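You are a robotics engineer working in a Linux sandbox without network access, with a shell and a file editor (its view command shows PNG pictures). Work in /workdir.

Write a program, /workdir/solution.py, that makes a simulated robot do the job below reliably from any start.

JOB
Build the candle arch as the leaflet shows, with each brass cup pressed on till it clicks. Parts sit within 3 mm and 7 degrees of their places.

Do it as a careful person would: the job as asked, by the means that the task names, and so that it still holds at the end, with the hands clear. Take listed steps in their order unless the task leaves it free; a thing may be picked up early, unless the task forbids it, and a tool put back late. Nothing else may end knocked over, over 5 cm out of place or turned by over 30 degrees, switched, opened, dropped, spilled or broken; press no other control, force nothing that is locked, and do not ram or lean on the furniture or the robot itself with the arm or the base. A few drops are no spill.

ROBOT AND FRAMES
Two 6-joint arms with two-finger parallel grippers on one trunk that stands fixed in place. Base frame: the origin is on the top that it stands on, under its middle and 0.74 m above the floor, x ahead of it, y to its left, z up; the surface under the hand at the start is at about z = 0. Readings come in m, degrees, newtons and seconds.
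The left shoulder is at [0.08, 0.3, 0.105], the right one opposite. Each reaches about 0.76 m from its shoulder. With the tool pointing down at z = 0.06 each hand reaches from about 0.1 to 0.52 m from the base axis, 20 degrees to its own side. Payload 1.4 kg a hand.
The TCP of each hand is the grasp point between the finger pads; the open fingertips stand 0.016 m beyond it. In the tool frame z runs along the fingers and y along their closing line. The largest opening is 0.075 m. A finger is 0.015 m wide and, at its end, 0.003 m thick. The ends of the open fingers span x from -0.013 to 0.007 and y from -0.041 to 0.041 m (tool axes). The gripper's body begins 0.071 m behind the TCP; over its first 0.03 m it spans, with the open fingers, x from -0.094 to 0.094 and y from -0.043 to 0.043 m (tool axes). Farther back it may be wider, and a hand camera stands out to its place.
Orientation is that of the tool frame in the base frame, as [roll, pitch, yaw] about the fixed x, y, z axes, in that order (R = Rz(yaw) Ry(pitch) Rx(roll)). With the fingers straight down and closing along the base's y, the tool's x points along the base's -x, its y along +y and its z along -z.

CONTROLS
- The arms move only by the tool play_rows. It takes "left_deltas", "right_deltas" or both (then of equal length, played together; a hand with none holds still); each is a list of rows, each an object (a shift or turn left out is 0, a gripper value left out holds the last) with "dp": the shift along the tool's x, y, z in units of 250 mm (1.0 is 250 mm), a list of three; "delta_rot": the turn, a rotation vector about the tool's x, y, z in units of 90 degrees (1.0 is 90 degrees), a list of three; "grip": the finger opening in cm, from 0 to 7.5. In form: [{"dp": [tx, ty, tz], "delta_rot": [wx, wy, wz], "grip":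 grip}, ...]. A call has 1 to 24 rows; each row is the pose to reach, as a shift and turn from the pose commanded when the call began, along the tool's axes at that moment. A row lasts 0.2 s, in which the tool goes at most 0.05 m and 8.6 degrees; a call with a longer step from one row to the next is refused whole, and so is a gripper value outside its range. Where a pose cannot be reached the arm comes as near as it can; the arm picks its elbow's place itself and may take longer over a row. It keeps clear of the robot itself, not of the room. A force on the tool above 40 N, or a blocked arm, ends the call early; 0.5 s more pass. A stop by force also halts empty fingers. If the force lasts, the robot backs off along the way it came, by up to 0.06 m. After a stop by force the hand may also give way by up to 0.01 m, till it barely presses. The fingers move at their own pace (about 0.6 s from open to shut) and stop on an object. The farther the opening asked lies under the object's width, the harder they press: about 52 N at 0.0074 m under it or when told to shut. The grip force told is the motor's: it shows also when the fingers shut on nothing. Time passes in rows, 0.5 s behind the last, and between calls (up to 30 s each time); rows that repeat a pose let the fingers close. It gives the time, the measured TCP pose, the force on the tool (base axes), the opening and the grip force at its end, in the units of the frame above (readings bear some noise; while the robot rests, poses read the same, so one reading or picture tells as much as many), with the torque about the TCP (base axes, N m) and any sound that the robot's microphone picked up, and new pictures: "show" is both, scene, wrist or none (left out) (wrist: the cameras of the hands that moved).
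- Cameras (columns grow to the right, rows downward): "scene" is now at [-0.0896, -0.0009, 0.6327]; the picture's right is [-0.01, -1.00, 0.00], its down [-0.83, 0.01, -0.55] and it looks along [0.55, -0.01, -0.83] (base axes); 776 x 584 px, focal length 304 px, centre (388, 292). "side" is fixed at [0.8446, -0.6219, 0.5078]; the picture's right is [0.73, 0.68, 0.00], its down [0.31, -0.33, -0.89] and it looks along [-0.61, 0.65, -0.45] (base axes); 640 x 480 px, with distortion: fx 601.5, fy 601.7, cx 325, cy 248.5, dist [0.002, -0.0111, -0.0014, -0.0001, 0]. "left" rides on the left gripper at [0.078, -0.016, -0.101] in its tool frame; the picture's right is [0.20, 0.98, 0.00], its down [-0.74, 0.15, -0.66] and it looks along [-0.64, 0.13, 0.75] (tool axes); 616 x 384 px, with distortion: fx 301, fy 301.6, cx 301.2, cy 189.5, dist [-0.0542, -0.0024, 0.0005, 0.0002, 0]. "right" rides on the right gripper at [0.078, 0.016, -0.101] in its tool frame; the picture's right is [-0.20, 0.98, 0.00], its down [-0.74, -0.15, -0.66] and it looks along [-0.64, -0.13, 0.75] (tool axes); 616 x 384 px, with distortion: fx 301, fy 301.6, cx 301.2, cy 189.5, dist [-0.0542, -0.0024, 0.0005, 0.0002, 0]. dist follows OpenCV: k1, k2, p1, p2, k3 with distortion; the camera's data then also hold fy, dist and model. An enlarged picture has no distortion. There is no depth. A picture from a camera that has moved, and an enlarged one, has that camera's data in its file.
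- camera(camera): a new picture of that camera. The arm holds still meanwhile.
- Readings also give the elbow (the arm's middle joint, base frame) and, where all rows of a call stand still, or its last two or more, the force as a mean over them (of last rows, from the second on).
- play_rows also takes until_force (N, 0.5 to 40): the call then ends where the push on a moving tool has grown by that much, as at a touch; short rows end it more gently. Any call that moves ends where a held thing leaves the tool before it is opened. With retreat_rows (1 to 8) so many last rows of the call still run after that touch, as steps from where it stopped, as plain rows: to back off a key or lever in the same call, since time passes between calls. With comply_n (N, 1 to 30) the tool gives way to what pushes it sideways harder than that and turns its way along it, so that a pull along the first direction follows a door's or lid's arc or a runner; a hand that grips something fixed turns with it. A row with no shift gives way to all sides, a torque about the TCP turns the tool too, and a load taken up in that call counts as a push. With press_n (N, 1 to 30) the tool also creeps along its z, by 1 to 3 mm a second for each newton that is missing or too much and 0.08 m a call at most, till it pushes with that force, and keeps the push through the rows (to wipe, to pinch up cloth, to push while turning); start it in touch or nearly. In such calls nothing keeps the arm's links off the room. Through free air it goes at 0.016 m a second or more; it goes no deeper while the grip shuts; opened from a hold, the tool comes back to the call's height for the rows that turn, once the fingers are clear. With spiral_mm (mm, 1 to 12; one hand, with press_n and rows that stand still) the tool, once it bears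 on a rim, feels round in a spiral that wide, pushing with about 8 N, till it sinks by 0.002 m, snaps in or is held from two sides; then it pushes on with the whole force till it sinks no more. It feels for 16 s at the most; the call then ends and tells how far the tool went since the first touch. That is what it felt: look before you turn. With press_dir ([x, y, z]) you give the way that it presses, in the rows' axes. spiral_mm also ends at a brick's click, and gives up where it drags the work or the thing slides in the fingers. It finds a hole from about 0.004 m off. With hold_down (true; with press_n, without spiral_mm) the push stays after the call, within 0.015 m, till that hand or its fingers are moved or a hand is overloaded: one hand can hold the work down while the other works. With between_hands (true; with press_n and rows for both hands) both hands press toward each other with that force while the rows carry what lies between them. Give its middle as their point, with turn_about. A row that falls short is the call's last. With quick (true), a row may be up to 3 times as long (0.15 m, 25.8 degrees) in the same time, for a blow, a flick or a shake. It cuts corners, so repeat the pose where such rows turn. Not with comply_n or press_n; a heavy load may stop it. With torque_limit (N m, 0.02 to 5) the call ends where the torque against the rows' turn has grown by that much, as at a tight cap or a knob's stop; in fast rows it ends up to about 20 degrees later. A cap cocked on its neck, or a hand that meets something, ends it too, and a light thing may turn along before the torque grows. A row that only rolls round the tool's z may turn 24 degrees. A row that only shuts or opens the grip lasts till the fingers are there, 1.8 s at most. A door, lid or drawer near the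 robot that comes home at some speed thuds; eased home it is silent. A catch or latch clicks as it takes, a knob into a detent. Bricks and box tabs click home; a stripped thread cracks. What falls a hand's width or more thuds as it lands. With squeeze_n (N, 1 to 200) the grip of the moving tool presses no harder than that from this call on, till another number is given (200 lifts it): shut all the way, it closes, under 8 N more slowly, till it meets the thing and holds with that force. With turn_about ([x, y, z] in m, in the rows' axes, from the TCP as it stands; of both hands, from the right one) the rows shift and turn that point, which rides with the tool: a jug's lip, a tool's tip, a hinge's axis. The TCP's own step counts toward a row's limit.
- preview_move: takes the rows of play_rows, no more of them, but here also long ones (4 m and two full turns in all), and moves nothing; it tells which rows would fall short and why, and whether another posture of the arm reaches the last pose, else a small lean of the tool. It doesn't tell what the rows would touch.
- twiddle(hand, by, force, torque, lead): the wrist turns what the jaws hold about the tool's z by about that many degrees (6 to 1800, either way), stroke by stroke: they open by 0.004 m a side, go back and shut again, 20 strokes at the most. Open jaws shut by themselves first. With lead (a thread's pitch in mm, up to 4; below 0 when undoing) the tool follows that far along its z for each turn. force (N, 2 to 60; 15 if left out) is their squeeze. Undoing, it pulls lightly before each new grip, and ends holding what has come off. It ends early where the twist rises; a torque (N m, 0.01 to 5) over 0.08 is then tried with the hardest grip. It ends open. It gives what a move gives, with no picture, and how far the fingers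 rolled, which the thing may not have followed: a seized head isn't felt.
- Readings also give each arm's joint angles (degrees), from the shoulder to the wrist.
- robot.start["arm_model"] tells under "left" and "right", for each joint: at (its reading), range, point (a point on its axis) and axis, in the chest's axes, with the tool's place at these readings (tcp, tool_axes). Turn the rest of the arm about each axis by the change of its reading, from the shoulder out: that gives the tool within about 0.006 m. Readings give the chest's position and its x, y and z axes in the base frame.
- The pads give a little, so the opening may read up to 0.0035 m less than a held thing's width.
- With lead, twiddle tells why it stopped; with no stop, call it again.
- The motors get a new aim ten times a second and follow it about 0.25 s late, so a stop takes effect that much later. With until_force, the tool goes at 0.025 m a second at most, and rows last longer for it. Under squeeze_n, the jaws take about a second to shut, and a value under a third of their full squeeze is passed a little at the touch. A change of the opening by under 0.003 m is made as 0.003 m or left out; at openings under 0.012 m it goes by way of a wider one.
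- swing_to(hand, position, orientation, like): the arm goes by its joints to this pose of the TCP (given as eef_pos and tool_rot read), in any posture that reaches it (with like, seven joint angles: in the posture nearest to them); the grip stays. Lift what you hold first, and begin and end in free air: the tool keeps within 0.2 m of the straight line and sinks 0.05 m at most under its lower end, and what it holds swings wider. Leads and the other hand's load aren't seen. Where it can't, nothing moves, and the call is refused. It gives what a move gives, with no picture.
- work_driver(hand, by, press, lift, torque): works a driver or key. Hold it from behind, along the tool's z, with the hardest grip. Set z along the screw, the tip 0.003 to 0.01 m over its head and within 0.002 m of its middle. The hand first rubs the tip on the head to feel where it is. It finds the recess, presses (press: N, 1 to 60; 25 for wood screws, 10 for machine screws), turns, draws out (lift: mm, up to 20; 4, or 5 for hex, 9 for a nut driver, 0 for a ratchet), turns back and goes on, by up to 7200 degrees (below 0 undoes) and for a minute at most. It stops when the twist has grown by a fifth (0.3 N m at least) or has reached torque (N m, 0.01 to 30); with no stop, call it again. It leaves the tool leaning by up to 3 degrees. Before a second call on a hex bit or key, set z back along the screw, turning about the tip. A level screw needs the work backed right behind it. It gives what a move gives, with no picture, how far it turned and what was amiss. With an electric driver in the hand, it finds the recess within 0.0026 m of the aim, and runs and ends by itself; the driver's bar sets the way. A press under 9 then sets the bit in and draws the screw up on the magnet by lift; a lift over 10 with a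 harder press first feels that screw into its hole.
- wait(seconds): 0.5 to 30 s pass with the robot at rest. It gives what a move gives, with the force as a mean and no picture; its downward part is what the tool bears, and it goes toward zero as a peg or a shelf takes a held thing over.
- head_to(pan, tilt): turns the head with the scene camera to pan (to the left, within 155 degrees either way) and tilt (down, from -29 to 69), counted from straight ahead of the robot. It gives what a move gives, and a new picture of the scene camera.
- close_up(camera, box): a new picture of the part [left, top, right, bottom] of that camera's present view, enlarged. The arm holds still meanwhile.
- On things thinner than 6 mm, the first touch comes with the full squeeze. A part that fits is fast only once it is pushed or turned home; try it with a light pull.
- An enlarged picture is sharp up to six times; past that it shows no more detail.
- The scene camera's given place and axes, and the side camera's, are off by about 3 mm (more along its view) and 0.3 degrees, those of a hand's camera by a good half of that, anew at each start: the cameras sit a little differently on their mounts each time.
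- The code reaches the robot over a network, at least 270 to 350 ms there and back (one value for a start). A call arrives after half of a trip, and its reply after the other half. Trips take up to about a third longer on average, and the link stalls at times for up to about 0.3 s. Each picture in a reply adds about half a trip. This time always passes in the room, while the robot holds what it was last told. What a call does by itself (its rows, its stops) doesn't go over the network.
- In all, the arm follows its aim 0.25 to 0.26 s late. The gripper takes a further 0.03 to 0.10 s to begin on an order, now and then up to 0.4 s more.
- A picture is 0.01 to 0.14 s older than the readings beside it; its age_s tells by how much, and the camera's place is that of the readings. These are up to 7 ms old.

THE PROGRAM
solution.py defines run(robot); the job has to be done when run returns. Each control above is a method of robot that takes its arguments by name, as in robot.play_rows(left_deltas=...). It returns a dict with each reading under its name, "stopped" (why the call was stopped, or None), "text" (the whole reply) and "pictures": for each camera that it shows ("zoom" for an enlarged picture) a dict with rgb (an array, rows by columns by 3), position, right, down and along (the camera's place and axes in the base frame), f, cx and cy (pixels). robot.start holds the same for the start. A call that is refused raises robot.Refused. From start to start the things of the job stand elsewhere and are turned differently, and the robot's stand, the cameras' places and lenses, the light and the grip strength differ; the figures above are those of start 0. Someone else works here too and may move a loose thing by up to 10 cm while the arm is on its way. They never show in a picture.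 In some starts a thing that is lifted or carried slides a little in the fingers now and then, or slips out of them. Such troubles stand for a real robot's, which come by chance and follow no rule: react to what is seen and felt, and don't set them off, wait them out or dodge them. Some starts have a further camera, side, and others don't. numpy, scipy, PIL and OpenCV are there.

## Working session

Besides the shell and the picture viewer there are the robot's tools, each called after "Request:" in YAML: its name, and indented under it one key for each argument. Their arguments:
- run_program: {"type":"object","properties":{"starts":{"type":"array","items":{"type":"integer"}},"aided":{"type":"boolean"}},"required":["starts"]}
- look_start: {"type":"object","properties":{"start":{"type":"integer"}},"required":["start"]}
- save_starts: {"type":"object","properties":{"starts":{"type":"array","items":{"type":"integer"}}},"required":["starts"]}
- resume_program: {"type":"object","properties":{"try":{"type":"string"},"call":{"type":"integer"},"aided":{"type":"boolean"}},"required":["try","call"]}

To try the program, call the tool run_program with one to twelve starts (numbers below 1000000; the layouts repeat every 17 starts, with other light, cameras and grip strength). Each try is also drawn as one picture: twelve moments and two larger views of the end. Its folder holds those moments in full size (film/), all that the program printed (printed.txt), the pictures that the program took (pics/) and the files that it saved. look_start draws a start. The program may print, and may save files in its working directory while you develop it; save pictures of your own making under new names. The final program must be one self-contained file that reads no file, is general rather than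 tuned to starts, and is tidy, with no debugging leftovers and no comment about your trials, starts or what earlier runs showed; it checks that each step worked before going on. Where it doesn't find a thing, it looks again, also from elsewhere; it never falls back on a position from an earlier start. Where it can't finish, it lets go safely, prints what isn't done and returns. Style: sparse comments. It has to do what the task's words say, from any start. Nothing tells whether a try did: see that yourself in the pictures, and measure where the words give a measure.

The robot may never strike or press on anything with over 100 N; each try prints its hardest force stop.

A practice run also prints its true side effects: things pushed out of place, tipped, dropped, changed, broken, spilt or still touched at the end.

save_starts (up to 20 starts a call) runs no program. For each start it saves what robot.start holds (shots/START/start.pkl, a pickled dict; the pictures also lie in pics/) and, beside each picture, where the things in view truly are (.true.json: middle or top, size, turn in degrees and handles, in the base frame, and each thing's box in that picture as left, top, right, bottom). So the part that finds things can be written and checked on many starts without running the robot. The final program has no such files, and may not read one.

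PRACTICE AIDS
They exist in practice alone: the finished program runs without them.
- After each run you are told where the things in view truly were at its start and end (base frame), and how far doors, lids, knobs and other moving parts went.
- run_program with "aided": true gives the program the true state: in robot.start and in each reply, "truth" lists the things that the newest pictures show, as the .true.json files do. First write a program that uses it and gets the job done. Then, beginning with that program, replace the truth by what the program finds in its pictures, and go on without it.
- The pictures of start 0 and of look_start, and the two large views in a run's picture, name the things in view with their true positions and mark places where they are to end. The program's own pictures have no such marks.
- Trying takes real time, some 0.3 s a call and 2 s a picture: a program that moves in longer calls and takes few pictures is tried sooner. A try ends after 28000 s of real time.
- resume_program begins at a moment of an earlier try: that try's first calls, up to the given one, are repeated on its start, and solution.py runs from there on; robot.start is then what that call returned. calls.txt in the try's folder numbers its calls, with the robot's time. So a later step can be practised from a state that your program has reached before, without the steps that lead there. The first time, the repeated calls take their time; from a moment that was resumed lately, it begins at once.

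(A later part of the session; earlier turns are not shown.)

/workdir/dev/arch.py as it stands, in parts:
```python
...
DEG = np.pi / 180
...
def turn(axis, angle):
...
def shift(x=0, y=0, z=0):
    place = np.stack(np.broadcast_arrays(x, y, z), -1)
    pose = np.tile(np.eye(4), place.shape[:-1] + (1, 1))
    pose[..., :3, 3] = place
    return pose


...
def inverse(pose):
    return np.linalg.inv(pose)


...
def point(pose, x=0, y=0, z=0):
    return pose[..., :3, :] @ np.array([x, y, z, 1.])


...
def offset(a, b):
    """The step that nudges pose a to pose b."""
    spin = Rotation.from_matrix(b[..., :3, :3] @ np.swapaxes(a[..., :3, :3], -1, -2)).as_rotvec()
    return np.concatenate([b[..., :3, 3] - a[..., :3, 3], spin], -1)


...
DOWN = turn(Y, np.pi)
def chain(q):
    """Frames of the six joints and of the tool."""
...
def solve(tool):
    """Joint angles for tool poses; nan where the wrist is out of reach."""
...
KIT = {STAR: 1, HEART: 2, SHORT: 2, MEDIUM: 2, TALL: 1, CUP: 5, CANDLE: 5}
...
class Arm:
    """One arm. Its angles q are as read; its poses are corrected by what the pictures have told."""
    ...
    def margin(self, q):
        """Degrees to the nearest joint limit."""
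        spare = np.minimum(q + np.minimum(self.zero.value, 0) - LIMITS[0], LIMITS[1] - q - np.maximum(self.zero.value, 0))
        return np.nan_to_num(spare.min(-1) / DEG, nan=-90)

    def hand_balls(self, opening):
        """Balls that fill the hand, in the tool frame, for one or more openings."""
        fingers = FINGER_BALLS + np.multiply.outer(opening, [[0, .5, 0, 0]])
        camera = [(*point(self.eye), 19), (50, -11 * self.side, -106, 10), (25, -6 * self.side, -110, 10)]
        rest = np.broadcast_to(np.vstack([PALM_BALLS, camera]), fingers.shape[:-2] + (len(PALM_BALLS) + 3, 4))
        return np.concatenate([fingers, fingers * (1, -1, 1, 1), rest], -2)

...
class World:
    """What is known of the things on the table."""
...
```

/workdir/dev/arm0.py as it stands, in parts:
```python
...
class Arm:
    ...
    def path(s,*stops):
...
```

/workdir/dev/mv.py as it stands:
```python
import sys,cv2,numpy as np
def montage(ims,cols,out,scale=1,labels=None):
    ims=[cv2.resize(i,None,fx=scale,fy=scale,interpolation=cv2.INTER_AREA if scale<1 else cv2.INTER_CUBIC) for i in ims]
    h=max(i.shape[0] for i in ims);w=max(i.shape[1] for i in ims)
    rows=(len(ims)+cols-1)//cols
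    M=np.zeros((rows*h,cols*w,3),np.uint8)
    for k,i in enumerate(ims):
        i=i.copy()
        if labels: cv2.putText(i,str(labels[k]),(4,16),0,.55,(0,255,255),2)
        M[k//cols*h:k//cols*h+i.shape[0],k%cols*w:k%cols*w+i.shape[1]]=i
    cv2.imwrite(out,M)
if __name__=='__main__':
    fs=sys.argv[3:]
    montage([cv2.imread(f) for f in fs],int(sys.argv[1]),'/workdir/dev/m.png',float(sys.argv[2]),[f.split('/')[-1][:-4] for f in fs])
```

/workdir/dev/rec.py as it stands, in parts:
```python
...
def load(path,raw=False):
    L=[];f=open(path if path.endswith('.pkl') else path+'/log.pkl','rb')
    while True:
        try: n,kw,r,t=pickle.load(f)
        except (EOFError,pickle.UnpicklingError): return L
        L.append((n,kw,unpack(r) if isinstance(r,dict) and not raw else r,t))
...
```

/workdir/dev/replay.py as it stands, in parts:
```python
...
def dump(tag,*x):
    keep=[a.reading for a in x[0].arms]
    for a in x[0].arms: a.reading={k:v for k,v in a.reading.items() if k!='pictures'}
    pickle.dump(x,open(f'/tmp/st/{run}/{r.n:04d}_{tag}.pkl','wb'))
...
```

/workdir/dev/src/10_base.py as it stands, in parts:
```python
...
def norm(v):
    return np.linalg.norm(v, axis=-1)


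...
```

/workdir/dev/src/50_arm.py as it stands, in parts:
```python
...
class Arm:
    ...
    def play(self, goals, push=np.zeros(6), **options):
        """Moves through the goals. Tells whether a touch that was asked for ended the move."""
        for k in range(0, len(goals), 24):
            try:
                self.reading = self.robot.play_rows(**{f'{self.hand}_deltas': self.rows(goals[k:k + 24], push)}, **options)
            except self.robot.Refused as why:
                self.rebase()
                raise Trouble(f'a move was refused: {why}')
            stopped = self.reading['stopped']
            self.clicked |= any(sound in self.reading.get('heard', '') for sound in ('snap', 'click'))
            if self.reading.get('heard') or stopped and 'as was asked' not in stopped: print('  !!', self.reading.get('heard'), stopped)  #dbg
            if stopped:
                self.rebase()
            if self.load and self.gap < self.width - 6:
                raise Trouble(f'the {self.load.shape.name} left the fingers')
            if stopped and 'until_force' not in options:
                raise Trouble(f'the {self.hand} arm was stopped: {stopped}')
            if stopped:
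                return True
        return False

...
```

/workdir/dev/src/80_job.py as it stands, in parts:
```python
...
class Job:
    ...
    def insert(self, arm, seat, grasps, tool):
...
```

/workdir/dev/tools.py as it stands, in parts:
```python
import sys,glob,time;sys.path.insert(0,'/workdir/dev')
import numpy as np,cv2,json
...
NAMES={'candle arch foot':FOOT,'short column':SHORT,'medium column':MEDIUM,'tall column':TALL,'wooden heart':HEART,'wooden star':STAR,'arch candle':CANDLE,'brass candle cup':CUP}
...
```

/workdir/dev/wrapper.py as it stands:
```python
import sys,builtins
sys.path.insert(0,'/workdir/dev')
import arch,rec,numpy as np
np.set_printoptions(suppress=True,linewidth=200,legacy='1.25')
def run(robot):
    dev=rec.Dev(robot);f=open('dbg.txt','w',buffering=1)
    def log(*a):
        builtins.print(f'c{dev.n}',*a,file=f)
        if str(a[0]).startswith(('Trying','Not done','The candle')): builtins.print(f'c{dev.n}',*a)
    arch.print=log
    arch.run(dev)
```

```bash
cd /workdir; for r in 104 110 109; do grep -E "^ *(insert|down|press|eased|left|above)" runs/013_start$r/printed.txt | cut -c1-60 | awk '{printf "%s | ", $0} /left/{print ""}' | sed 's/  */ /g' | cut -c1-520; echo; done | head -70
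```

```text
insert star share 0.89 0.97 0.97 hold [ 0.4 0.1 0.2 -0.2 - | above [-0.1 0.4 20.1] | down True [ 1.2 -0. 1.4] [0.5 2.1 3.5] | press 15 [-0.7 0. 0.4] [ 1.3 1.5 18.1] | eased [0.6 0.3 1.7] [1.6 1.5 2.4] | left 0.92 0.0 [ 0.1 -0. 1.9 -0.7 -0.4 0. ] foot [-0.3 | 
insert heart share 0.86 0.97 0.97 hold [ 0.5 -0.1 0.7 0.2 | above [-1.2 0.1 21.4] | down True [-1.4 -0.5 15.9] [-0.8 1.8 -0.1] | insert heart share 0.86 0.97 0.97 hold [ 0.1 -0. -0.2 0.1 | above [-1.2 0.1 20.3] | down True [0.6 0.3 1.2] [0.4 0. 0.6] | press 15 [-0.7 0.3 -0.8] [-0.3 -0.7 16.2] | eased [0.7 0.1 1.4] [-0.2 2.3 -0.3] | left 0.9 0.0 [ 0. -0. 1.8 0.1 0.7 0. ] foot [-0.6 -0 | 
insert heart share 0.89 0.94 0.94 hold [ 0.7 0. 2. -0.1 | above [ 0.1 -0.2 19.7] | down True [-0.2 0.2 2.2] [0.7 1.3 1.3] | press 15 [-1.9 0.8 0.4] [-1.1 -0.4 15.4] | eased [0.2 0.5 2. ] [ 0.6 1.1 -0.1] | press 25 [-3.8 0.1 -2.9] [-2. -0.3 19.6] | press 35 [-5.2 -2.6 -6.1] [-1.6 0.6 25.6] | eased [0.7 0.6 2.2] [-0.3 0.8 1.5] | left 0.85 0.0 [-0. 0.1 -0. -0.1 0.1 0. ] foot [0.1 0. | 
insert short column share 0.72 0.89 0.89 hold [ 0.1 -0. 1. | above [ 0.4 -0.5 19.5] | down True [-0.2 -0.8 0.5] [-1.8 -2.3 -0.1] | press 15 [ 0.1 -1.8 -0.6] [-3.8 -2. 15.6] | eased [ 0.1 -0.9 0.2] [-1.6 -2.5 -0.1] | left 0.81 0.63 [ 0.1 0. -0.3 1. 0.2 0. ] foot [ 0. | 
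insert short column share 0.77 0.78 0.78 hold [ 0.5 0.4 0. | above [ 0.1 -0.8 20. ] | down True [ 7.6 -4.3 16.2] [-1.3 3. -1.3] | insert short column share 0.79 0.77 0.77 hold [ 0. 0.1 -0. | above [ 0.8 -0.9 21.5] | down False [ 2.3 -1. -1.6] [-0.6 2.6 5. ] | press 15 [ 2.2 -2.2 -7.1] [-1.8 6.6 16.1] | eased [ 4.4 -2.8 -1.2] [1.4 0.5 1.4] | left 0.9 0.71 [ 0.1 0. -0.4 0.2 1.2 0. ] foot [0.9 0. | 
insert medium column share 0.73 0.73 0.73 hold [ 0.2 -0.2 1 | above [-0.1 1.2 19.2] | down True [-0.1 0.2 0.1] [-0.4 1. 1.6] | press 15 [-0.8 1.1 -2.6] [-1.2 2.9 15.4] | eased [0.6 0.3 0.1] [-1.2 1.5 0.5] | left 0.88 0.83 [ 0.1 0. 0.7 -0.3 -0.3 0. ] foot [-0.7 | 
insert medium column share 0.78 0.85 0.85 hold [-0.1 -0. 0 | above [-0.3 0.9 19.7] | down True [-0.5 -0.1 0.4] [0. 0.5 4.4] | press 15 [-0.6 -1.4 -1. ] [-3.9 -0.6 15.9] | eased [ 0.4 -0.5 0.5] [-1.3 1. 2.1] | left 0.82 0.61 [ 0.1 -0. 0.3 0.3 0.1 0. ] foot [0. 0 | 
insert tall column share 0.71 0.81 0.81 hold [-0. -0.1 0.3 | above [ 0.7 0.2 19.8] | down True [ 1.7 -0. -0.4] [0.2 0.1 1.3] | press 15 [ 0. 0.5 -4. ] [-0.7 0.5 19.7] | eased [ 1.8 -0.2 -0.3] [-0.4 0.9 0.8] | left 0.86 0.61 [ 0.1 -0. 0.2 -0.5 -1.4 0. ] foot [-0.6 | 
insert cup share 0.66 0.79 0.52 hold [-0.4 -0.1 0.8 0. 0 | above [-0.2 -0.6 11.1] | down True [-0.1 0.2 1. ] [-0.6 -2. 1. ] | press 15 [-0.7 0.2 -0.4] [-0.5 -1.1 15.9] | press 23 [-0.5 0.3 -1.8] [-0.1 -0.2 21.5] | eased [-0. -0.1 -0. ] [-0.5 -0.7 0.1] | left 0.66 0.0 [ 0. -0. -0.6 -0.3 -1.3 0. ] foot [-0.3 | 
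insert cup share 0.62 0.8 0.67 hold [-0.6 -0.3 -0.8 -0.1 -0. | above [ 0.4 -1.1 10.2] | down True [-0.2 -0.1 -0.3] [0.1 0.7 2. ] | press 15 [-0.2 -0.8 -3.2] [ 0.6 -0.8 14.4] | eased [ 0.1 0.2 -0.9] [ 0.5 -1.8 1.1] | left 0.61 0.0 [-0.1 0.1 0.1 0.8 -0. 0. ] foot [-0.4 | 
insert cup share 0.66 0.83 0.77 hold [-0.6 -0.1 0.3 -0.1 0 | above [ 0.4 0.4 11.1] | down True [-0.1 -0. 2.1] [-1.9 -1.4 1.1] | press 15 [ 0.3 -0.6 0.9] [-1.7 0.2 14.2] | press 23 [ 0.2 -1.6 -0.7] [-1.4 -0.1 21. ] | eased [ 0.4 -0.5 1.3] [-1. -1.4 -1.8] | left 0.65 0.0 [0.1 0.1 0.9 1.2 0.4 0. ] foot [-0.5 0.1] | 
insert cup share 0.63 0.85 0.7 hold [1.2 0. 0.6 0. 0.9 0. | above [-0.8 1. 10.5] | down True [-0.9 1.4 2. ] [0.8 0.8 0.2] | press 15 [-1.3 0.8 0.3] [ 1.1 -0.1 15.2] | press 23 [-2.1 1.2 -1.2] [ 1. 0. 20.8] | eased [-1. 0.6 1. ] [1.8 0.9 0.3] | left 0.65 0.0 [ 0. -0.3 -0.3 0.7 -1.1 0. ] foot [-0.3 | 
insert cup share 0.63 0.86 0.83 hold [ 3.3 -0. -2.8 0.1 -1 | above [-0.1 -0.3 10.5] | down True [-0.1 1.7 4.2] [1.6 1.1 2.8] | press 15 [-0.9 1.1 2.9] [ 1.3 0.9 16.2] | press 23 [-1.2 1.2 1.8] [ 0.6 0.6 23.4] | press 31 [-1.3 -0.7 -1.6] [ 1.3 1.3 25. ] | press 39 [ 0.1 -6.3 -4.8] [ 0.3 0.1 22.4] | press 47 [ 1. -10.7 -8.2] [ 0.3 -0.1 21.8] | press 55 [ 1.3 -14.6 -10.5] [ 0.8 0.8 25.5] | eased [ 0.3 -0.7 3.5] [ 1.6 -0.2 0.1] | insert cup share 0.5 0.81 0.81 hold [ 0.7 -0. 4.8 -0.1 -1. | above [-0.3 0.6 11.1] | down 
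insert candle share 0.74 0.57 0.6 hold [ 0. -0.1 0.4 0.1 | above [-0.2 -0.1 19.9] | down True [0.1 0.5 0.5] [-0.6 -2.9 -0.7] | press 15 [-0.7 1. -1. ] [-1.8 -1.3 16.4] | eased [0.8 0.6 0.6] [ 0.3 -1.7 0.7] | left 0.82 0.0 [-0. 0. 0.4 0.3 -0. 0. ] foot [ 0.2 - | 
insert candle share 0.59 0.62 0.43 hold [ 0.1 -0.1 1. -0. | above [ 0.4 -0.2 20.2] | down True [0.8 0.8 0.2] [-1.8 -1.5 0.6] | press 15 [-0. 0.1 -2.1] [-2.3 -1.4 15.1] | eased [ 1.1 -0.3 0.3] [-3.6 -2.1 2.4] | left 0.74 0.0 [ 0. 0.1 1. 0.3 -0.1 0. ] foot [0.1 0. | 
insert candle share 0.76 0.54 0.77 hold [ 0.1 -0.1 1.3 -0.1 | above [ 0.3 -0.9 21.4] | down True [ 1.2 -0.5 1.6] [-2.2 -2.6 0.1] | press 15 [-0. 1.3 0.2] [-1.2 -3.2 15.8] | eased [1.4 1. 2.1] [-1.1 -1.8 0.4] | press 25 [-1.2 2. -2.7] [-1. -2.3 17.5] | press 35 [-3.8 1.8 -5.1] [-0.4 -1.4 25. ] | eased [1.1 0.7 1.6] [-0.8 -2.1 -1.2] | left 0.77 0.0 [-0.1 0. 0.3 -0.3 -0.4 0. ] foot [ 0.1 - | 
insert candle share 0.57 0.59 0.59 hold [ 0.2 -0. 1.7 -0. | above [ 0.4 -0.3 20.4] | down True [ 0.7 -0.1 1.4] [ 0.2 -1.4 -0.3] | press 15 [-0.2 0.3 -0.2] [-0.8 -2.5 12.7] | eased [ 0.9 -0.1 1.9] [-0.4 -1.6 -3. ] | left 0.75 0.0 [-0. -0. 0.9 -0.3 -0.1 0. ] foot [-0.8 - | 
insert candle share 0.63 0.73 0.5 hold [ 0.2 -0.1 1.6 -0. | above [ 0.5 0.2 19.3] | down True [ 4.5 1.6 -0.2] [-3. -0.6 -1.5] | press 15 [ 2. 1.7 -2.5] [-2.4 0.2 14. ] | eased [ 2.9 1.3 -0.4] [-0.7 0. -0.9] | left 0.66 0.0 [ 0. 0.1 0.4 -0. 0.1 0. ] foot [0.4 0. | 

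insert star share 0.77 0.96 0.96 hold [ 0.3 -0. 0.2 0.4 | above [ 1.2 0.1 20.4] | down True [0.2 0.9 1.1] [-0.2 0.6 0.4] | press 15 [ 1. 0.9 -0.5] [-0.5 0.7 15.1] | eased [0.3 1.1 1.1] [-1.4 -0.1 0.3] | left 0.86 0.0 [-0.1 -0. 0.8 -0.5 -0.8 0. ] foot [0. 0. | 
insert heart share 0.79 0.96 0.96 hold [ 0.6 -0.1 0.5 0. | above [-1.3 0.1 20.8] | down True [ 0. -0.9 2.5] [-2.9 1.7 -2.4] | press 15 [ 0.7 -0.7 0.6] [-2.6 1.2 12.3] | eased [ 0.1 -1. 2.5] [ 1.6 -1. 2.7] | press 25 [ 2.1 -0.9 -1.9] [-0.6 -0.7 24.1] | press 35 [ 3.7 -1. -5.8] [-1.8 -1.3 27.6] | eased [ 0. -0.8 2.3] [ 1.6 -1.8 2.2] | left 0.92 0.0 [-0. -0.2 1.3 0.8 0.1 0. ] foot [0.2 0. | 
insert heart share 0.83 0.96 0.96 hold [-0.3 0.1 -0.3 0.1 | above [ 0.4 0.1 20.5] | down True [ 0.4 -0.1 -0.2] [-1.4 1.3 -1. ] | press 15 [-0.9 -0.4 -1.4] [ 1.3 -1. 13.6] | eased [ 0.6 0.3 -0.3] [ 0.1 -0.8 1.2] | left 0.94 0.0 [0. 0.1 1.8 0.2 0.4 0. ] foot [-0.4 0.4] | 
insert short column share 0.68 0.29 0.29 hold [ 0.4 0.3 0. | insert short column share 0.74 0.82 0.82 hold [ 0. -0.1 0. | above [ 0.3 -0.2 19.4] | down True [-0.1 -0. -1.3] [-1.9 -2.3 -0.5] | press 15 [-0.2 1.1 -3.4] [-3.2 -2.3 14. ] | eased [-0.1 0.1 -1.1] [-0.2 0.1 1.1] | left 0.83 0.78 [-0.1 -0. -1. -0.8 -0. 0. ] foot [-0.1 | 
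insert short column share 0.75 0.91 0.91 hold [ 0.3 0.2 0. | above [ 0.2 -0.6 19.9] | down True [ 0.4 0.3 -0.4] [-0.9 0.5 -0.5] | press 15 [ 1. -0.5 -1.3] [ 1.2 -0.4 14.9] | eased [ 0.3 -0.6 -0.5] [ 1.3 -0.9 -0.1] | left 0.74 0.71 [-0. 0.1 -0.2 0.3 0.7 0. ] foot [0.4 0 | 
insert medium column share 0.7 0.86 0.86 hold [-0.3 0.1 0. | above [-0. -0.5 20. ] | down True [0.5 0.4 0.7] [ 0.1 0.8 -1.1] | press 15 [ 1.4 -0.4 -1.3] [-0.2 0.5 13.4] | eased [ 0.3 -0.4 0.7] [-0.5 1.9 -1.4] | left 0.87 0.79 [-0.1 -0.1 1.3 0.6 0.7 0. ] foot [-0. | 
insert medium column share 0.78 0.87 0.87 hold [-0.2 0.1 0 | above [-0.4 -0. 19.9] | down True [-1. 0.2 16.2] [-0.9 -0.3 -0.2] | insert medium column share 0.78 0.9 0.9 hold [-0.2 0.1 0.2 | above [ 0. -0.3 19.1] | down True [-0.1 -0.4 0.5] [ 1.5 -1.7 2.6] | press 15 [ 0.9 -0.1 -0.7] [ 0.4 0.3 17. ] | eased [ 0.1 -0.3 0.4] [ 0.7 -1. 1.7] | left 0.75 0.62 [ 0. -0. 0.4 0.2 0.8 0. ] foot [ 0.2 | 
insert tall column share 0.79 0.85 0.85 hold [-0.3 0.2 -0.2 | above [ 0.1 0.2 20.8] | down True [ 0.2 -0. -0.2] [-1.2 2.5 -2.1] | press 15 [ 1.1 -0.2 -1.9] [-0.7 1.2 16. ] | eased [-0.2 0.1 -0.3] [-1.1 1.6 -2. ] | left 0.84 0.83 [-0. 0.1 0.2 0.1 0.9 0. ] foot [0.4 0 | 
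insert cup share 0.64 0.82 0.53 hold [-0.5 -0.3 -0.3 -0.1 -0 | above [-0.4 0.8 10.8] | down True [ 0.1 -0. 0.6] [-0.2 0.4 0. ] | press 15 [-0.2 0.8 -3.3] [-0.5 0. 13.5] | press 23 [-0. 0.5 -4.8] [ 0.4 -0.2 19.6] | eased [ 1.6 0.2 -0.9] [1.7 0. 0.6] | left 0.64 0.0 [-0. -0.2 -1.9 -0.3 -0.7 0. ] foot [-0.5 - | 
insert cup share 0.68 0.83 0.43 hold [-0.3 -0.2 -0.8 -0.2 -2 | above [-0.4 -0.5 11.1] | down True [-2. 1.1 0.2] [-0.1 0.4 -0.4] | press 15 [-2. -0. -2.9] [-0.6 -0.4 14.2] | press 23 [-1. -0.9 -5.5] [ 0.2 -0.6 21.7] | eased [-2.2 1.6 -0.5] [-0.6 2.7 0. ] | left 0.73 0.0 [ 0. 0.1 -0.7 0.8 0.8 0. ] foot [-0.3 - | 
insert cup share 0.49 0.89 0.78 hold [ 0.4 0.1 0.2 0.1 -0 | above [-0. -0.6 10.5] | down True [ 2.1 -0.5 0.9] [ 1.4 -0.1 0.3] | press 15 [ 2.4 -0.7 -1.6] [-0.4 0.3 13.9] | press 23 [ 1.5 0.4 -3.7] [ 0.7 -0.2 22.4] | eased [ 2.8 -0.9 0.9] [ 1.5 0.5 -0.1] | left 0.62 0.0 [ 0. 0.1 -0.7 -0.3 0.1 0. ] foot [ 1.1 - | 
insert cup share 0.6 0.87 0.76 hold [-0.3 0.1 0.6 -0.1 -0. | above [-0. 0.2 10.5] | down True [ 8.3 -1.4 2.7] [-0.5 0.9 -0.1] | press 15 [ 3. -0.7 -3.6] [-1.8 1.6 10.5] | press 23 [ 2.2 -1.2 -6.1] [-3.2 2.2 15.2] | press 31 [ 0.6 -2.2 -9.5] [-1.6 3.3 19.7] | eased [ 7.1 -0.9 1.8] [-0.2 -0.2 -2.1] | left 0.63 0.0 [ 0. -0.1 -0.6 0.2 1.2 0. ] foot [-2.1 | 
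insert cup share 0.6 0.0 0.92 hold [ 0.7 -0.2 0.6 0. 2.8 | above [ 0.6 -0.3 10.4] | down False [3.1 1.5 1. ] [-2.7 0.3 5.7] | press 15 [ 1. 0.9 -4. ] [-2.4 -0.4 15.9] | eased [ 2.4 2.2 -0.4] [-1.7 0. 3.4] | left 0.6 0.0 [ 0. -0. 0. -0.3 -0.3 0. ] foot [-0.8 -0 | 
insert candle share 0.64 0.68 0.63 hold [-0.4 -0. -0.1 0.1 | above [ 0.3 -0.8 20.7] | down True [-0.1 0.4 0.1] [-2.5 -1.7 -0.5] | press 15 [-1.3 -0.4 -2.6] [-2.1 -1. 16.2] | eased [ 0.8 -0.3 0.2] [0.3 0.8 3. ] | left 0.72 0.0 [-0. 0.1 -1.8 -1.5 -0. 0. ] foot [0.8 0. | 
insert candle share 0.72 0.65 0.28 hold [-0.3 -0.1 1.1 -0.1 | insert candle share 0.74 0.67 0.29 hold [-0.2 -0.1 0.6 0.1 | above [ 0.9 0.9 20.2] | down True [0.2 0.3 1.5] [-0.6 -3.1 -1.9] | press 15 [-1.5 1. -2.2] [ 0.5 -4.2 15.3] | eased [0.9 0.3 0.7] [-0.2 -3.3 -1.6] | left 0.79 0.0 [-0. -0.1 1.9 -0. 0.1 0. ] foot [-1.1 - | 
insert candle share 0.8 0.58 0.54 hold [-1.2 -0.2 -2.4 -0.3 | above [-0.3 1. 21.3] | down True [-0.5 0.5 11.7] [0.5 0.2 0.9] | press 15 [-2.6 -0.5 9.2] [ 0.5 0.6 17.4] | eased [-2.6 1. 11.5] [2.3 1.8 6.9] | press 25 [-5.4 -4.3 6.9] [ 0. 0.6 26.5] | press 35 [ -6.2 -13.1 1. ] [ 0.4 0.9 28.1] | eased [-0.7 3.6 10.4] [0.7 0.7 1.3] | insert candle share 0.78 0.66 0.53 hold [-0.2 -0. 0.1 -0. | above [-0.2 0.1 19.8] | down True [-1.1 -2. 12.1] [-1.8 -0.7 -2.3] | press 15 [-1.5 -2.9 9.6] [-1.8 -0.7 13.7] | eased [-1.7 -1.
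insert candle share 0.51 0.77 0.0 hold [-0.4 -0.1 -1.2 -0.1 | above [ 0.4 1.3 20. ] | down True [-1.1 3.9 1.7] [-0.5 -0.1 1.2] | press 15 [-1.2 3.6 -1.9] [-1.5 -2.4 15.4] | eased [-1.5 4.4 1.8] [ 0.3 -0.3 2. ] | left 0.53 0.0 [-0.1 -0.1 0.1 0.6 -0. 0. ] foot [1.3 0. | 
insert candle share 0.51 0.57 0.0 hold [-0.1 -0.3 -0. -0.1 | above [-2. -0.3 19.8] | down False [-3.7 -3.1 -0.8] [ 0.9 -1. 1.4] | press 15 [-3.7 -4.7 -5. ] [-2.6 -4.3 12.4] | eased [-4.4 -5.4 -0.2] [ 0.6 -0.7 1.4] | left 0.49 0.0 [ 0.1 -0. -1.1 -0.1 1.2 0. ] foot [-0.3 - | 

insert star share 0.83 0.92 0.92 hold [ 0.1 -0.2 0.2 0.2 | above [-0.7 -0.1 19.2] | down True [-0.8 0.5 0.5] [ 0. -1.2 1.8] | press 15 [ 0.3 -0.8 -0.6] [-0.1 -1.8 16. ] | eased [-0.1 0.3 0.7] [-0.6 1. 0.4] | left 0.87 0.0 [ 0.1 0.1 0.9 -0.2 0.9 0. ] foot [ 0.1 - | 
insert heart share 0.89 0.91 0.91 hold [0.8 0.2 0. 0.2 0.4 | above [ 1.1 -0.3 19. ] | down True [0.4 0.5 1. ] [-4.2 0.3 0. ] | press 15 [ 0.5 0. -0. ] [-3.1 0.3 14.7] | eased [0.1 0.8 1.2] [-0.9 -0.3 -0.8] | left 0.89 0.0 [-0.1 0. 0.6 -1.3 -0.3 0. ] foot [-0.2 - | 
insert heart share 0.92 0.96 0.96 hold [ 0.4 0.1 -0.2 0.1 | above [ 0.2 0.3 19.4] | down True [ 0.9 -0.2 1.3] [-1.4 2.1 -0.4] | press 15 [ 0.3 -0.7 -0.4] [-1. 1.3 16.7] | eased [ 0.9 -0.1 1.2] [ 1.6 -0.4 2.6] | left 0.93 0.0 [-0.1 -0. 1.4 -0. -0.3 0. ] foot [0.2 0. | 
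insert short column share 0.77 0.96 0.96 hold [ 0. 0.2 -0. | above [-0.4 -0.3 19.9] | down True [-1.1 1.2 -1.7] [-0.6 -0.5 0.7] | press 15 [-0.5 0.6 -2.8] [-1. 0.8 9.6] | eased [-0.4 1.4 -1.7] [ 0.8 -0.7 0.4] | left 0.82 0.7 [-0.1 0.1 -0.4 1.5 -0.5 0. ] foot [ 0.3 - | 
insert short column share 0.71 0.94 0.94 hold [ 0.4 0.3 0. | above [-0.9 -0.2 19.7] | down True [ 0.4 0.1 -0.3] [ 0.8 -0.1 -0.9] | press 15 [-1.6 -0.1 -2.1] [-1.3 -0.3 14.8] | eased [-0.3 0.5 -0.4] [-0.2 -0.7 1.9] | left 0.77 0.64 [ 0.1 -0. -0.3 1.4 -0.4 0. ] foot [-0.4 | 
insert medium column share 0.81 0.96 0.96 hold [-1.5 0.2 1 | above [-0.1 -0.1 20.1] | down True [ 1.1 -0.5 -0.2] [-0.2 0.7 0.4] | press 15 [ 0.9 -0.9 -1.3] [-1. 2.2 14.9] | eased [ 0.6 -0.2 0.2] [ 0.6 -0.8 2.2] | left 0.76 0.66 [-0. 0.1 0.1 0.2 0.2 0. ] foot [ 0.6 | 
insert medium column share 0.76 0.75 0.75 hold [-0.9 0.2 1 | above [ 0.7 0.3 21.3] | down True [ 0.9 -1. 13.4] [-1.6 0.9 -0.4] | press 15 [-8.1 -9.7 -1.5] [-1.8 1.2 6. ] | eased [-5. -6.7 6.3] [-1.7 1.2 -1.2] | press 25 [ -8.6 -11.8 -3.7] [-3.9 3.1 12.9] | press 35 [-11. -13.2 -8.2] [-4.9 2.6 18.2] | eased [-6.4 -6.4 7.1] [-3.9 1.2 -1.7] | insert medium column share 0.74 0.58 0.58 hold [-0.3 0.1 0 | above [-0.3 0. 19.8] | down True [-0.5 -0.7 14.7] [ 0.5 0.4 -1.5] | insert medium column share 0.76 0.47 0.47 hold [-
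insert tall column share 0.7 0.94 0.94 hold [ 0.2 0.2 -0.2 | above [ 0.4 0.3 19.7] | down True [ 0.1 -0.1 -0.6] [-0.3 0.9 1.3] | press 15 [-0.8 -0.9 -1.9] [ 0.2 -0.3 17.7] | eased [-0.4 0. -0.4] [ 1.2 -1.6 4.1] | left 0.78 0.67 [-0.1 0.1 -0.7 0.5 -0.2 0. ] foot [-0.4 | 
insert cup share 0.62 0.81 0.83 hold [-0.3 0.2 -0.2 0.1 0 | above [ 0.8 -1.1 10.4] | down True [ 0.7 -0.9 6. ] [ 1.4 -0.2 3.2] | insert cup share 0.56 0.81 0.81 hold [-0.6 -0. 0.8 0.1 -0 | above [ 0.5 -1.6 10.3] | down True [ 0.8 -1.5 0.3] [-0.6 0.8 2.6] | press 15 [ 0.1 -2. -1.2] [ 0.7 0.8 14.9] | press 23 [-1. -1.9 -3.1] [ 0.5 0. 22. ] | eased [ 0.5 -2. -0.4] [1.5 0.6 0.8] | left 0.65 0.0 [-0. 0.3 -1.3 0.1 -1.1 0. ] foot [-0. - | 
insert cup share 0.52 0.74 0.56 hold [ 0.4 -0. -0.5 -0. 1 | above [ 0.5 0.1 10.2] | down True [1.4 0.2 0.9] [-1. -1.8 -0.2] | press 15 [ 1.2 -0.5 -1.9] [-1.1 -1.9 12.7] | press 23 [ 1.2 -1.3 -3.7] [-1.2 -0.7 20.5] | eased [ 1.6 -0.2 0.2] [ 0.7 -0.3 -0.4] | left 0.6 0.0 [ 0.1 0. -0.2 1.2 -0. 0. ] foot [-0.1 0 | 
insert cup share 0.6 0.76 0.86 hold [-0.6 0.1 -1.1 0. -0. | above [-0.4 0.2 10.5] | down True [ 1.7 -0.9 6.3] [2.1 0.4 3. ] | insert cup share 0.53 0.89 0.34 hold [1.1 0. 1.5 0. 0.5 0. | above [ 0.8 -0.5 10.8] | down True [ 0.6 -0.4 2.2] [-0.3 0. -0.1] | press 15 [-0.5 -0.6 0.6] [ 1.3 -0.4 13. ] | press 23 [-1.8 -0.6 -0.9] [ 0.1 0.3 18.6] | eased [-1.5 -1.1 1.2] [ 0.2 0.2 -2.5] | left 0.65 0.0 [-0. 0.2 -0.1 -0.1 -1.7 0. ] foot [-2.4 - | 
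insert cup share 0.61 0.47 0.38 hold [-0.5 0.2 -1.6 0. 0 | above [ 5.6 0.7 12.7] | down True [11.3 4. 15.1] [-3.1 2. -8.3] | insert cup share 0.57 0.43 0.75 hold [-0.1 0. 0.3 -0. 1 | above [ 0. -0.6 10.2] | down True [-0.2 -0.2 9.3] [-2.8 2.6 -3.6] | insert cup share 0.57 0.85 0.74 hold [-0.1 0. 0.1 -0. 0 | above [ 0.1 0.4 10.6] | down True [3.3 1.2 7. ] [ 1. -0.9 1.1] | insert cup share 0.71 0.85 0.79 hold [-0.2 0. 0.3 0.1 -0 | above [ 0.1 0.3 11.5] | down True [4.6 0.6 0.8] [ 0.5 -0.5 0.9] | press 15 [ 3.6 -0.2 -
insert cup share 0.63 0.0 0.76 hold [-0.9 0.1 -1. -0. 0. | 
```

```bash
cd /workdir; export OMP_NUM_THREADS=1; cat > /tmp/a.py <<'E'
import sys;sys.path.insert(0,'/workdir/dev')
from tools import *
import collections,re
seen=collections.Counter();keys=collections.Counter()
for run in sorted(glob.glob('runs/013*')):
    L=load(run,raw=True);last={}
    for i,(n,k,r,t) in enumerate(L):
        if not isinstance(r,dict): continue
        for kk in r: keys[n,kk]+=1
        if r.get('heard'): seen['heard',n,r['heard']]+=1
        for m in re.findall(r'[^\n]*(?:reach|short)[^\n]*',r.get('text','')):
            if 'column' not in m:
                s=re.sub(r'[-\d.]+','#',m)[:260]
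                if not seen[s]: print(run,i,m[:400])
                seen[s]+=1
for k,v in seen.items(): print(v,k)
print([k for k in keys if k[0] in('camera',)]);print([k[1] for k in keys if k[0] in('play_rows',)])
E
python3 /tmp/a.py; for r in runs/013*; do echo $r; grep -v '^ ' $r/printed.txt | grep -iE "side eff|moved|someone|slip|slid" | cut -c1-200 | grep -v '^pick' | head -3; done
```

```text
runs/013_start102 474 right hand out of reach, approached as far as the arm can: row 5 (row 5: the arm would meet the robot's body; short by 0.005 m and 0.0 degrees)
runs/013_start113 505 left hand out of reach, approached as far as the arm can: row 2 (row 2: the arm would meet the robot's body; short by 0.004 m and 0.0 degrees)
2 ('heard', 'play_rows', 'thud')
30 ('heard', 'play_rows', 'snap')
86 right hand out of reach, approached as far as the arm can: row # (row #: the arm would meet the robot's body; short by # m and # degrees)
5 left hand out of reach, approached as far as the arm can: row # (row #: the arm would meet the robot's body; short by # m and # degrees)
[('camera', 'stopped'), ('camera', 'text'), ('camera', 'taken'), ('camera', 'truth'), ('camera', 'pictures')]
['stopped', 'text', 'time', 'left_eef_pos', 'left_tool_rot', 'left_wrist_force', 'left_wrist_torque', 'left_finger_gap', 'left_grip_force', 'left_joint angles', 'left_elbow', 'right_eef_pos', 'right_tool_rot', 'right_wrist_force', 'right_wrist_torque', 'right_finger_gap', 'right_grip_force', 'right_joint angles', 'right_elbow', "left joints allow a turn about the tool's z of", 'chest position', 'chest axes', 'head pan, tilt', 'truth', 'pictures', "right joints allow a turn about the tool's z of", 'left_mean force', 'right_mean force', 'stopped in row 11 (left hand)', 'stopped in row 10 (left hand)', 'stopped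 in row 3 (left hand)', 'heard', 'stopped in row 7 (left hand)', 'stopped in row 6 (right hand)', 'stopped in row 2 (left hand)', 'stopped in row 7 (right hand)', 'stopped in row 5 (right hand)', 'right hand out of reach, approached as far as the arm can', 'stopped in row 11 (right hand)', 'stopped in row 10 (right hand)', 'stopped in row 5 (left hand)', 'stopped in row 6 (left hand)', 'stopped in row 8 (left hand)', 'stopped in row 4 (right hand)', 'stopped in row 3 (right hand)', 'stops so far', 'stopped in row 1 (right hand)', 'stopped in row 4 (left hand)', 'stopped in row 9 (right hand)', 'stopped in row 8 (right hand)', 'left hand out of reach, approached as far as the arm can']
runs/013_start102
runs/013_start103
runs/013_start104
runs/013_start105
runs/013_start106
runs/013_start108
runs/013_start109
runs/013_start110
runs/013_start112
runs/013_start113
runs/013_start115
runs/013_start117
```

```bash
cd /workdir; export OMP_NUM_THREADS=1; cat > /tmp/a.py <<'E'
import sys;sys.path.insert(0,'/workdir/dev')
from tools import *
for run in sorted(glob.glob('runs/013*'))+['runs/012_start5']:
    L=load(run,raw=True);known={};tools=[];out=[]
    for i,(n,k,r,t) in enumerate(L):
        if not isinstance(r,dict): continue
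        if 'left_eef_pos' in r: tools+= [r['left_eef_pos'],r['right_eef_pos']]
        for x in r.get('truth',[]):
            c=np.array(x['centre']);K=known.setdefault(x['name'],[])
            if K and min(norm(c-k) for k in K)>.008 and norm(np.array(tools[-60:])-c).min()>.07 and (i>25 or len(K)>=KIT.get(NAMES.get(x['name']),1)): out.append((i,x['name'],x['centre'],x['tilt'],round(min(norm(c-k) for k in K),3)))
            if not K or min(norm(c-k) for k in K)>.003: K.append(c)
    print(run,len(L),out[:5])
print(L[0][2].get('truth',[])[:0])
L=load('runs/013_start104',raw=True);print([ (x['name']) for x in L[0][2]['truth']]);print(L[0][2]['truth'][0])
E
python3 /tmp/a.py | cut -c1-600; tail -n 12 runs/013_start104/printed.txt | cut -c1-300
```

```text
runs/013_start102 647 [(220, 'short column', [0.356, -0.207, 0.019], 90, np.float64(0.114)), (220, 'medium column', [0.474, 0.091, 0.011], 90, np.float64(0.119))]
runs/013_start103 2 []
runs/013_start104 617 [(167, 'short column', [0.286, 0.383, 0.011], 90, np.float64(0.036))]
runs/013_start105 504 []
runs/013_start106 519 []
runs/013_start108 605 [(588, 'tall column', [0.451, -0.205, 0.013], 91, np.float64(0.107)), (589, 'tall column', [0.516, -0.202, 0.011], 90, np.float64(0.065))]
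runs/013_start109 443 [(174, 'candle arch foot', [0.316, 0.149, 0.014], 0, np.float64(0.008)), (174, 'wooden star', [0.289, 0.15, 0.045], 0, np.float64(0.009)), (286, 'tall column', [0.33, 0.118, 0.068], 37, np.float64(0.029)), (313, 'tall column', [0.314, 0.098, 0.039], 90, np.float64(0.036))]
runs/013_start110 702 [(555, 'arch candle', [0.174, 0.039, 0.01], 90, np.float64(0.053))]
runs/013_start112 335 []
runs/013_start113 628 [(354, 'brass candle cup', [0.191, 0.222, 0.019], 35, np.float64(0.098)), (355, 'brass candle cup', [0.229, 0.165, 0.017], 114, np.float64(0.069))]
runs/013_start115 2 []
runs/013_start117 529 []
runs/012_start5 424 []
[]
['candle arch foot', 'short column', 'medium column', 'tall column', 'medium column', 'short column', 'wooden heart', 'wooden star', 'wooden heart', 'arch candle', 'arch candle', 'arch candle', 'arch candle', 'arch candle', 'brass candle cup', 'brass candle cup']
{'name': 'candle arch foot', 'centre': [0.287, -0.16, 0.014], 'size': [0.31, 0.09, 0.028], 'yaw': -38.0, 'tilt': 0, 'foot_top_z': [0.0, 0.028]}
review cup [ 391. -220.   72.] 0.69 73
review cup [ 249. -110.   97.] 0.67 97
review cup [ 344. -183.   97.] 0.67 75
review cup [ 296. -147.  122.] 0.63 130
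review candle [202. -73. 111.] 0.88 50
review candle [ 392. -220.  111.] 0.74 73
review candle [ 250. -110.  136.] 0.94 74
review candle [ 345. -184.  136.] 0.84 53
review candle [ 296. -146.  161.] 0.81 81
    [fit084 call 616]
search: missing [] looks at []
The candle arch is built.
```

```bash
cd /workdir
cat > solution.py <<'E'
import sys,pickle
sys.path.insert(0,'/workdir/dev')
import numpy as np
from arch import *
def run(robot):
    arm=Arm(robot,'left',1);world=World([arm,Arm(robot,'right',-1)]);rng=np.random.default_rng(0)
    n=60000
    a=rng.uniform(-115,115,n)*DEG;r=rng.uniform(80,330,n)
    tool=shift(60+r*np.cos(a),300+r*np.sin(a),rng.uniform(15,130,n))@turn(Z,a+rng.uniform(-110,110,n)*DEG)@turn(Y,-rng.uniform(-65,65,n)*DEG)@DOWN
    q=solve(inverse(arm.home)@tool);ok=arm.margin(q)>2;q,tool=q[ok],tool[ok]
    room=arm.room(q,arm.hand_balls(38),world.robot);keep=np.flatnonzero((room>0)&(room<39))[:520]
    T0=arm.home@chain(arm.read)[-1];out=[]
    for k in keep:
        rows=[]
        mid=shift(*((point(tool[k])-(60,300,0))*(1,1,0)*.5+(0,0,40)))@tool[k]
        for T in (mid,tool[k]):
            s=offset(np.eye(4),inverse(T0)@T);rows.append({'dp':(s[:3]/250).tolist(),'delta_rot':(s[3:]/90/DEG).tolist(),'grip':3.8})
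        try: t=robot.preview_move(left_deltas=rows)['text']
        except robot.Refused as e: t='REF '+str(e)
        out.append((q[k],room[k],t))
    pickle.dump(out,open('probe.pkl','wb'));print(len(out))
E
```

```text
(no output)
```

Request:
run_program:
  starts: [0]
  aided: true

```text
start 0: the program ran to its end; ended at 171 s after 520 calls; force stops 0; side effects: none; picture: runs/018_start0/film.png
truly, at the start (base frame, m): candle arch foot middle [0.35, 0.021, 0.014], turned -85.0 degrees; short column middle [0.396, 0.473, 0.027], turned 143.0 degrees; medium column middle [0.328, 0.192, 0.029], turned 3.0 degrees; tall column middle [0.34, 0.345, 0.06], turned -90.0 degrees; medium column middle [0.367, 0.265, 0.047], turned 146.0 degrees; short column middle [0.239, 0.215, 0.027], turned 50.0 degrees; wooden heart middle [0.272, 0.425, 0.034], turned -90.0 degrees; wooden star middle [0.272, 0.345, 0.039], turned -90.0 degrees; wooden heart middle [0.272, 0.265, 0.034], turned -90.0 degrees; arch candle middle [0.422, -0.187, 0.052], turned -93.0 degrees; arch candle middle [0.419, -0.235, 0.052], turned -93.0 degrees; arch candle middle [0.417, -0.283, 0.052], turned -93.0 degrees; arch candle middle [0.414, -0.331, 0.052], turned -93.0 degrees; arch candle middle [0.412, -0.379, 0.052], turned -93.0 degrees; brass candle cup middle [0.279, -0.194, 0.022], turned -93.0 degrees; brass candle cup middle [0.16, -0.371, 0.014], turned -97.0 degrees
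truly, at the end (base frame, m): candle arch foot middle [0.35, 0.021, 0.014], turned -85.0 degrees; short column middle [0.396, 0.473, 0.027], turned 143.0 degrees; medium column middle [0.328, 0.192, 0.029], turned 3.0 degrees; tall column middle [0.34, 0.345, 0.06], turned -90.0 degrees; medium column middle [0.367, 0.265, 0.047], turned 146.0 degrees; short column middle [0.239, 0.215, 0.027], turned 50.0 degrees; wooden heart middle [0.272, 0.425, 0.034], turned -90.0 degrees; wooden star middle [0.272, 0.345, 0.039], turned -90.0 degrees; wooden heart middle [0.272, 0.265, 0.034], turned -90.0 degrees; arch candle middle [0.422, -0.187, 0.052], turned -93.0 degrees; arch candle middle [0.419, -0.235, 0.052], turned -93.0 degrees; arch candle middle [0.417, -0.283, 0.052], turned -93.0 degrees; arch candle middle [0.414, -0.331, 0.052], turned -93.0 degrees; arch candle middle [0.412, -0.379, 0.052], turned -93.0 degrees; brass candle cup middle [0.279, -0.194, 0.022], turned -93.0 degrees; brass candle cup middle [0.16, -0.371, 0.014], turned -97.0 degrees
520
```

```bash
cd /workdir; cp dev/wrapper.py solution.py; export OMP_NUM_THREADS=1; cat > /tmp/a.py <<'E'
import sys;sys.path.insert(0,'/workdir/dev')
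from tools import *
import pickle,re,collections
D=pickle.load(open('runs/018_start0/probe.pkl','rb'))
C=collections.Counter(re.sub(r'[-\d.]+','#',t)[:330] for q,r,t in D)
for k,v in C.most_common(12): print(v,repr(k))
E
python3 /tmp/a.py
```

```text
292 'every row is in reach'
55 'left hand would fall short: row #, # (row #: joint # at its end (# is at the shoulder); short by # m and # degrees; another posture of the arm reaches the last pose)'
51 "left hand would fall short: row # (row #: the arm would meet the robot's body; short by # m and # degrees; no clear posture reaches the last pose from here; it does with the tool turned by [#, #, #] degrees about the base axes)"
32 'left hand would fall short: row # (row #: joint # at its end (# is at the shoulder); short by # m and # degrees; another posture of the arm reaches the last pose)'
24 "left hand would fall short: row # (row #: the arm would meet the robot's body; short by # m and # degrees; no clear posture reaches the last pose from here)"
17 "left hand would fall short: row #, # (row #: the arm would meet the robot's body; short by # m and # degrees; another posture of the arm reaches the last pose)"
13 'left hand would fall short: row #, # (row #: joint # at its end (# is at the shoulder); short by # m and # degrees; no clear posture reaches the last pose from here)'
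11 "left hand would fall short: row #, # (row #: the arm would meet the robot's body; short by # m and # degrees; no clear posture reaches the last pose from here; it does with the tool turned by [#, #, #] degrees about the base axes)"
10 "left hand would fall short: row #, # (row #: the arm would meet the robot's body; short by # m and # degrees; no clear posture reaches the last pose from here)"
8 "left hand would fall short: row # (row #: the arm would meet the robot's body; short by # m and # degrees; another posture of the arm reaches the last pose)"
4 'left hand would fall short: row #, # (row #: joint # at its end (# is at the shoulder); short by # m and # degrees; no clear posture reaches the last pose from here; it does with the tool turned by [#, #, #] degrees about the base axes)'
1 "left hand would fall short: row #, # (row #: the arm can't take that pose from this posture; short by # m and # degrees; no clear posture reaches the last pose from here; it does with the tool turned by [#, #, #] degrees about the base axes)"
```

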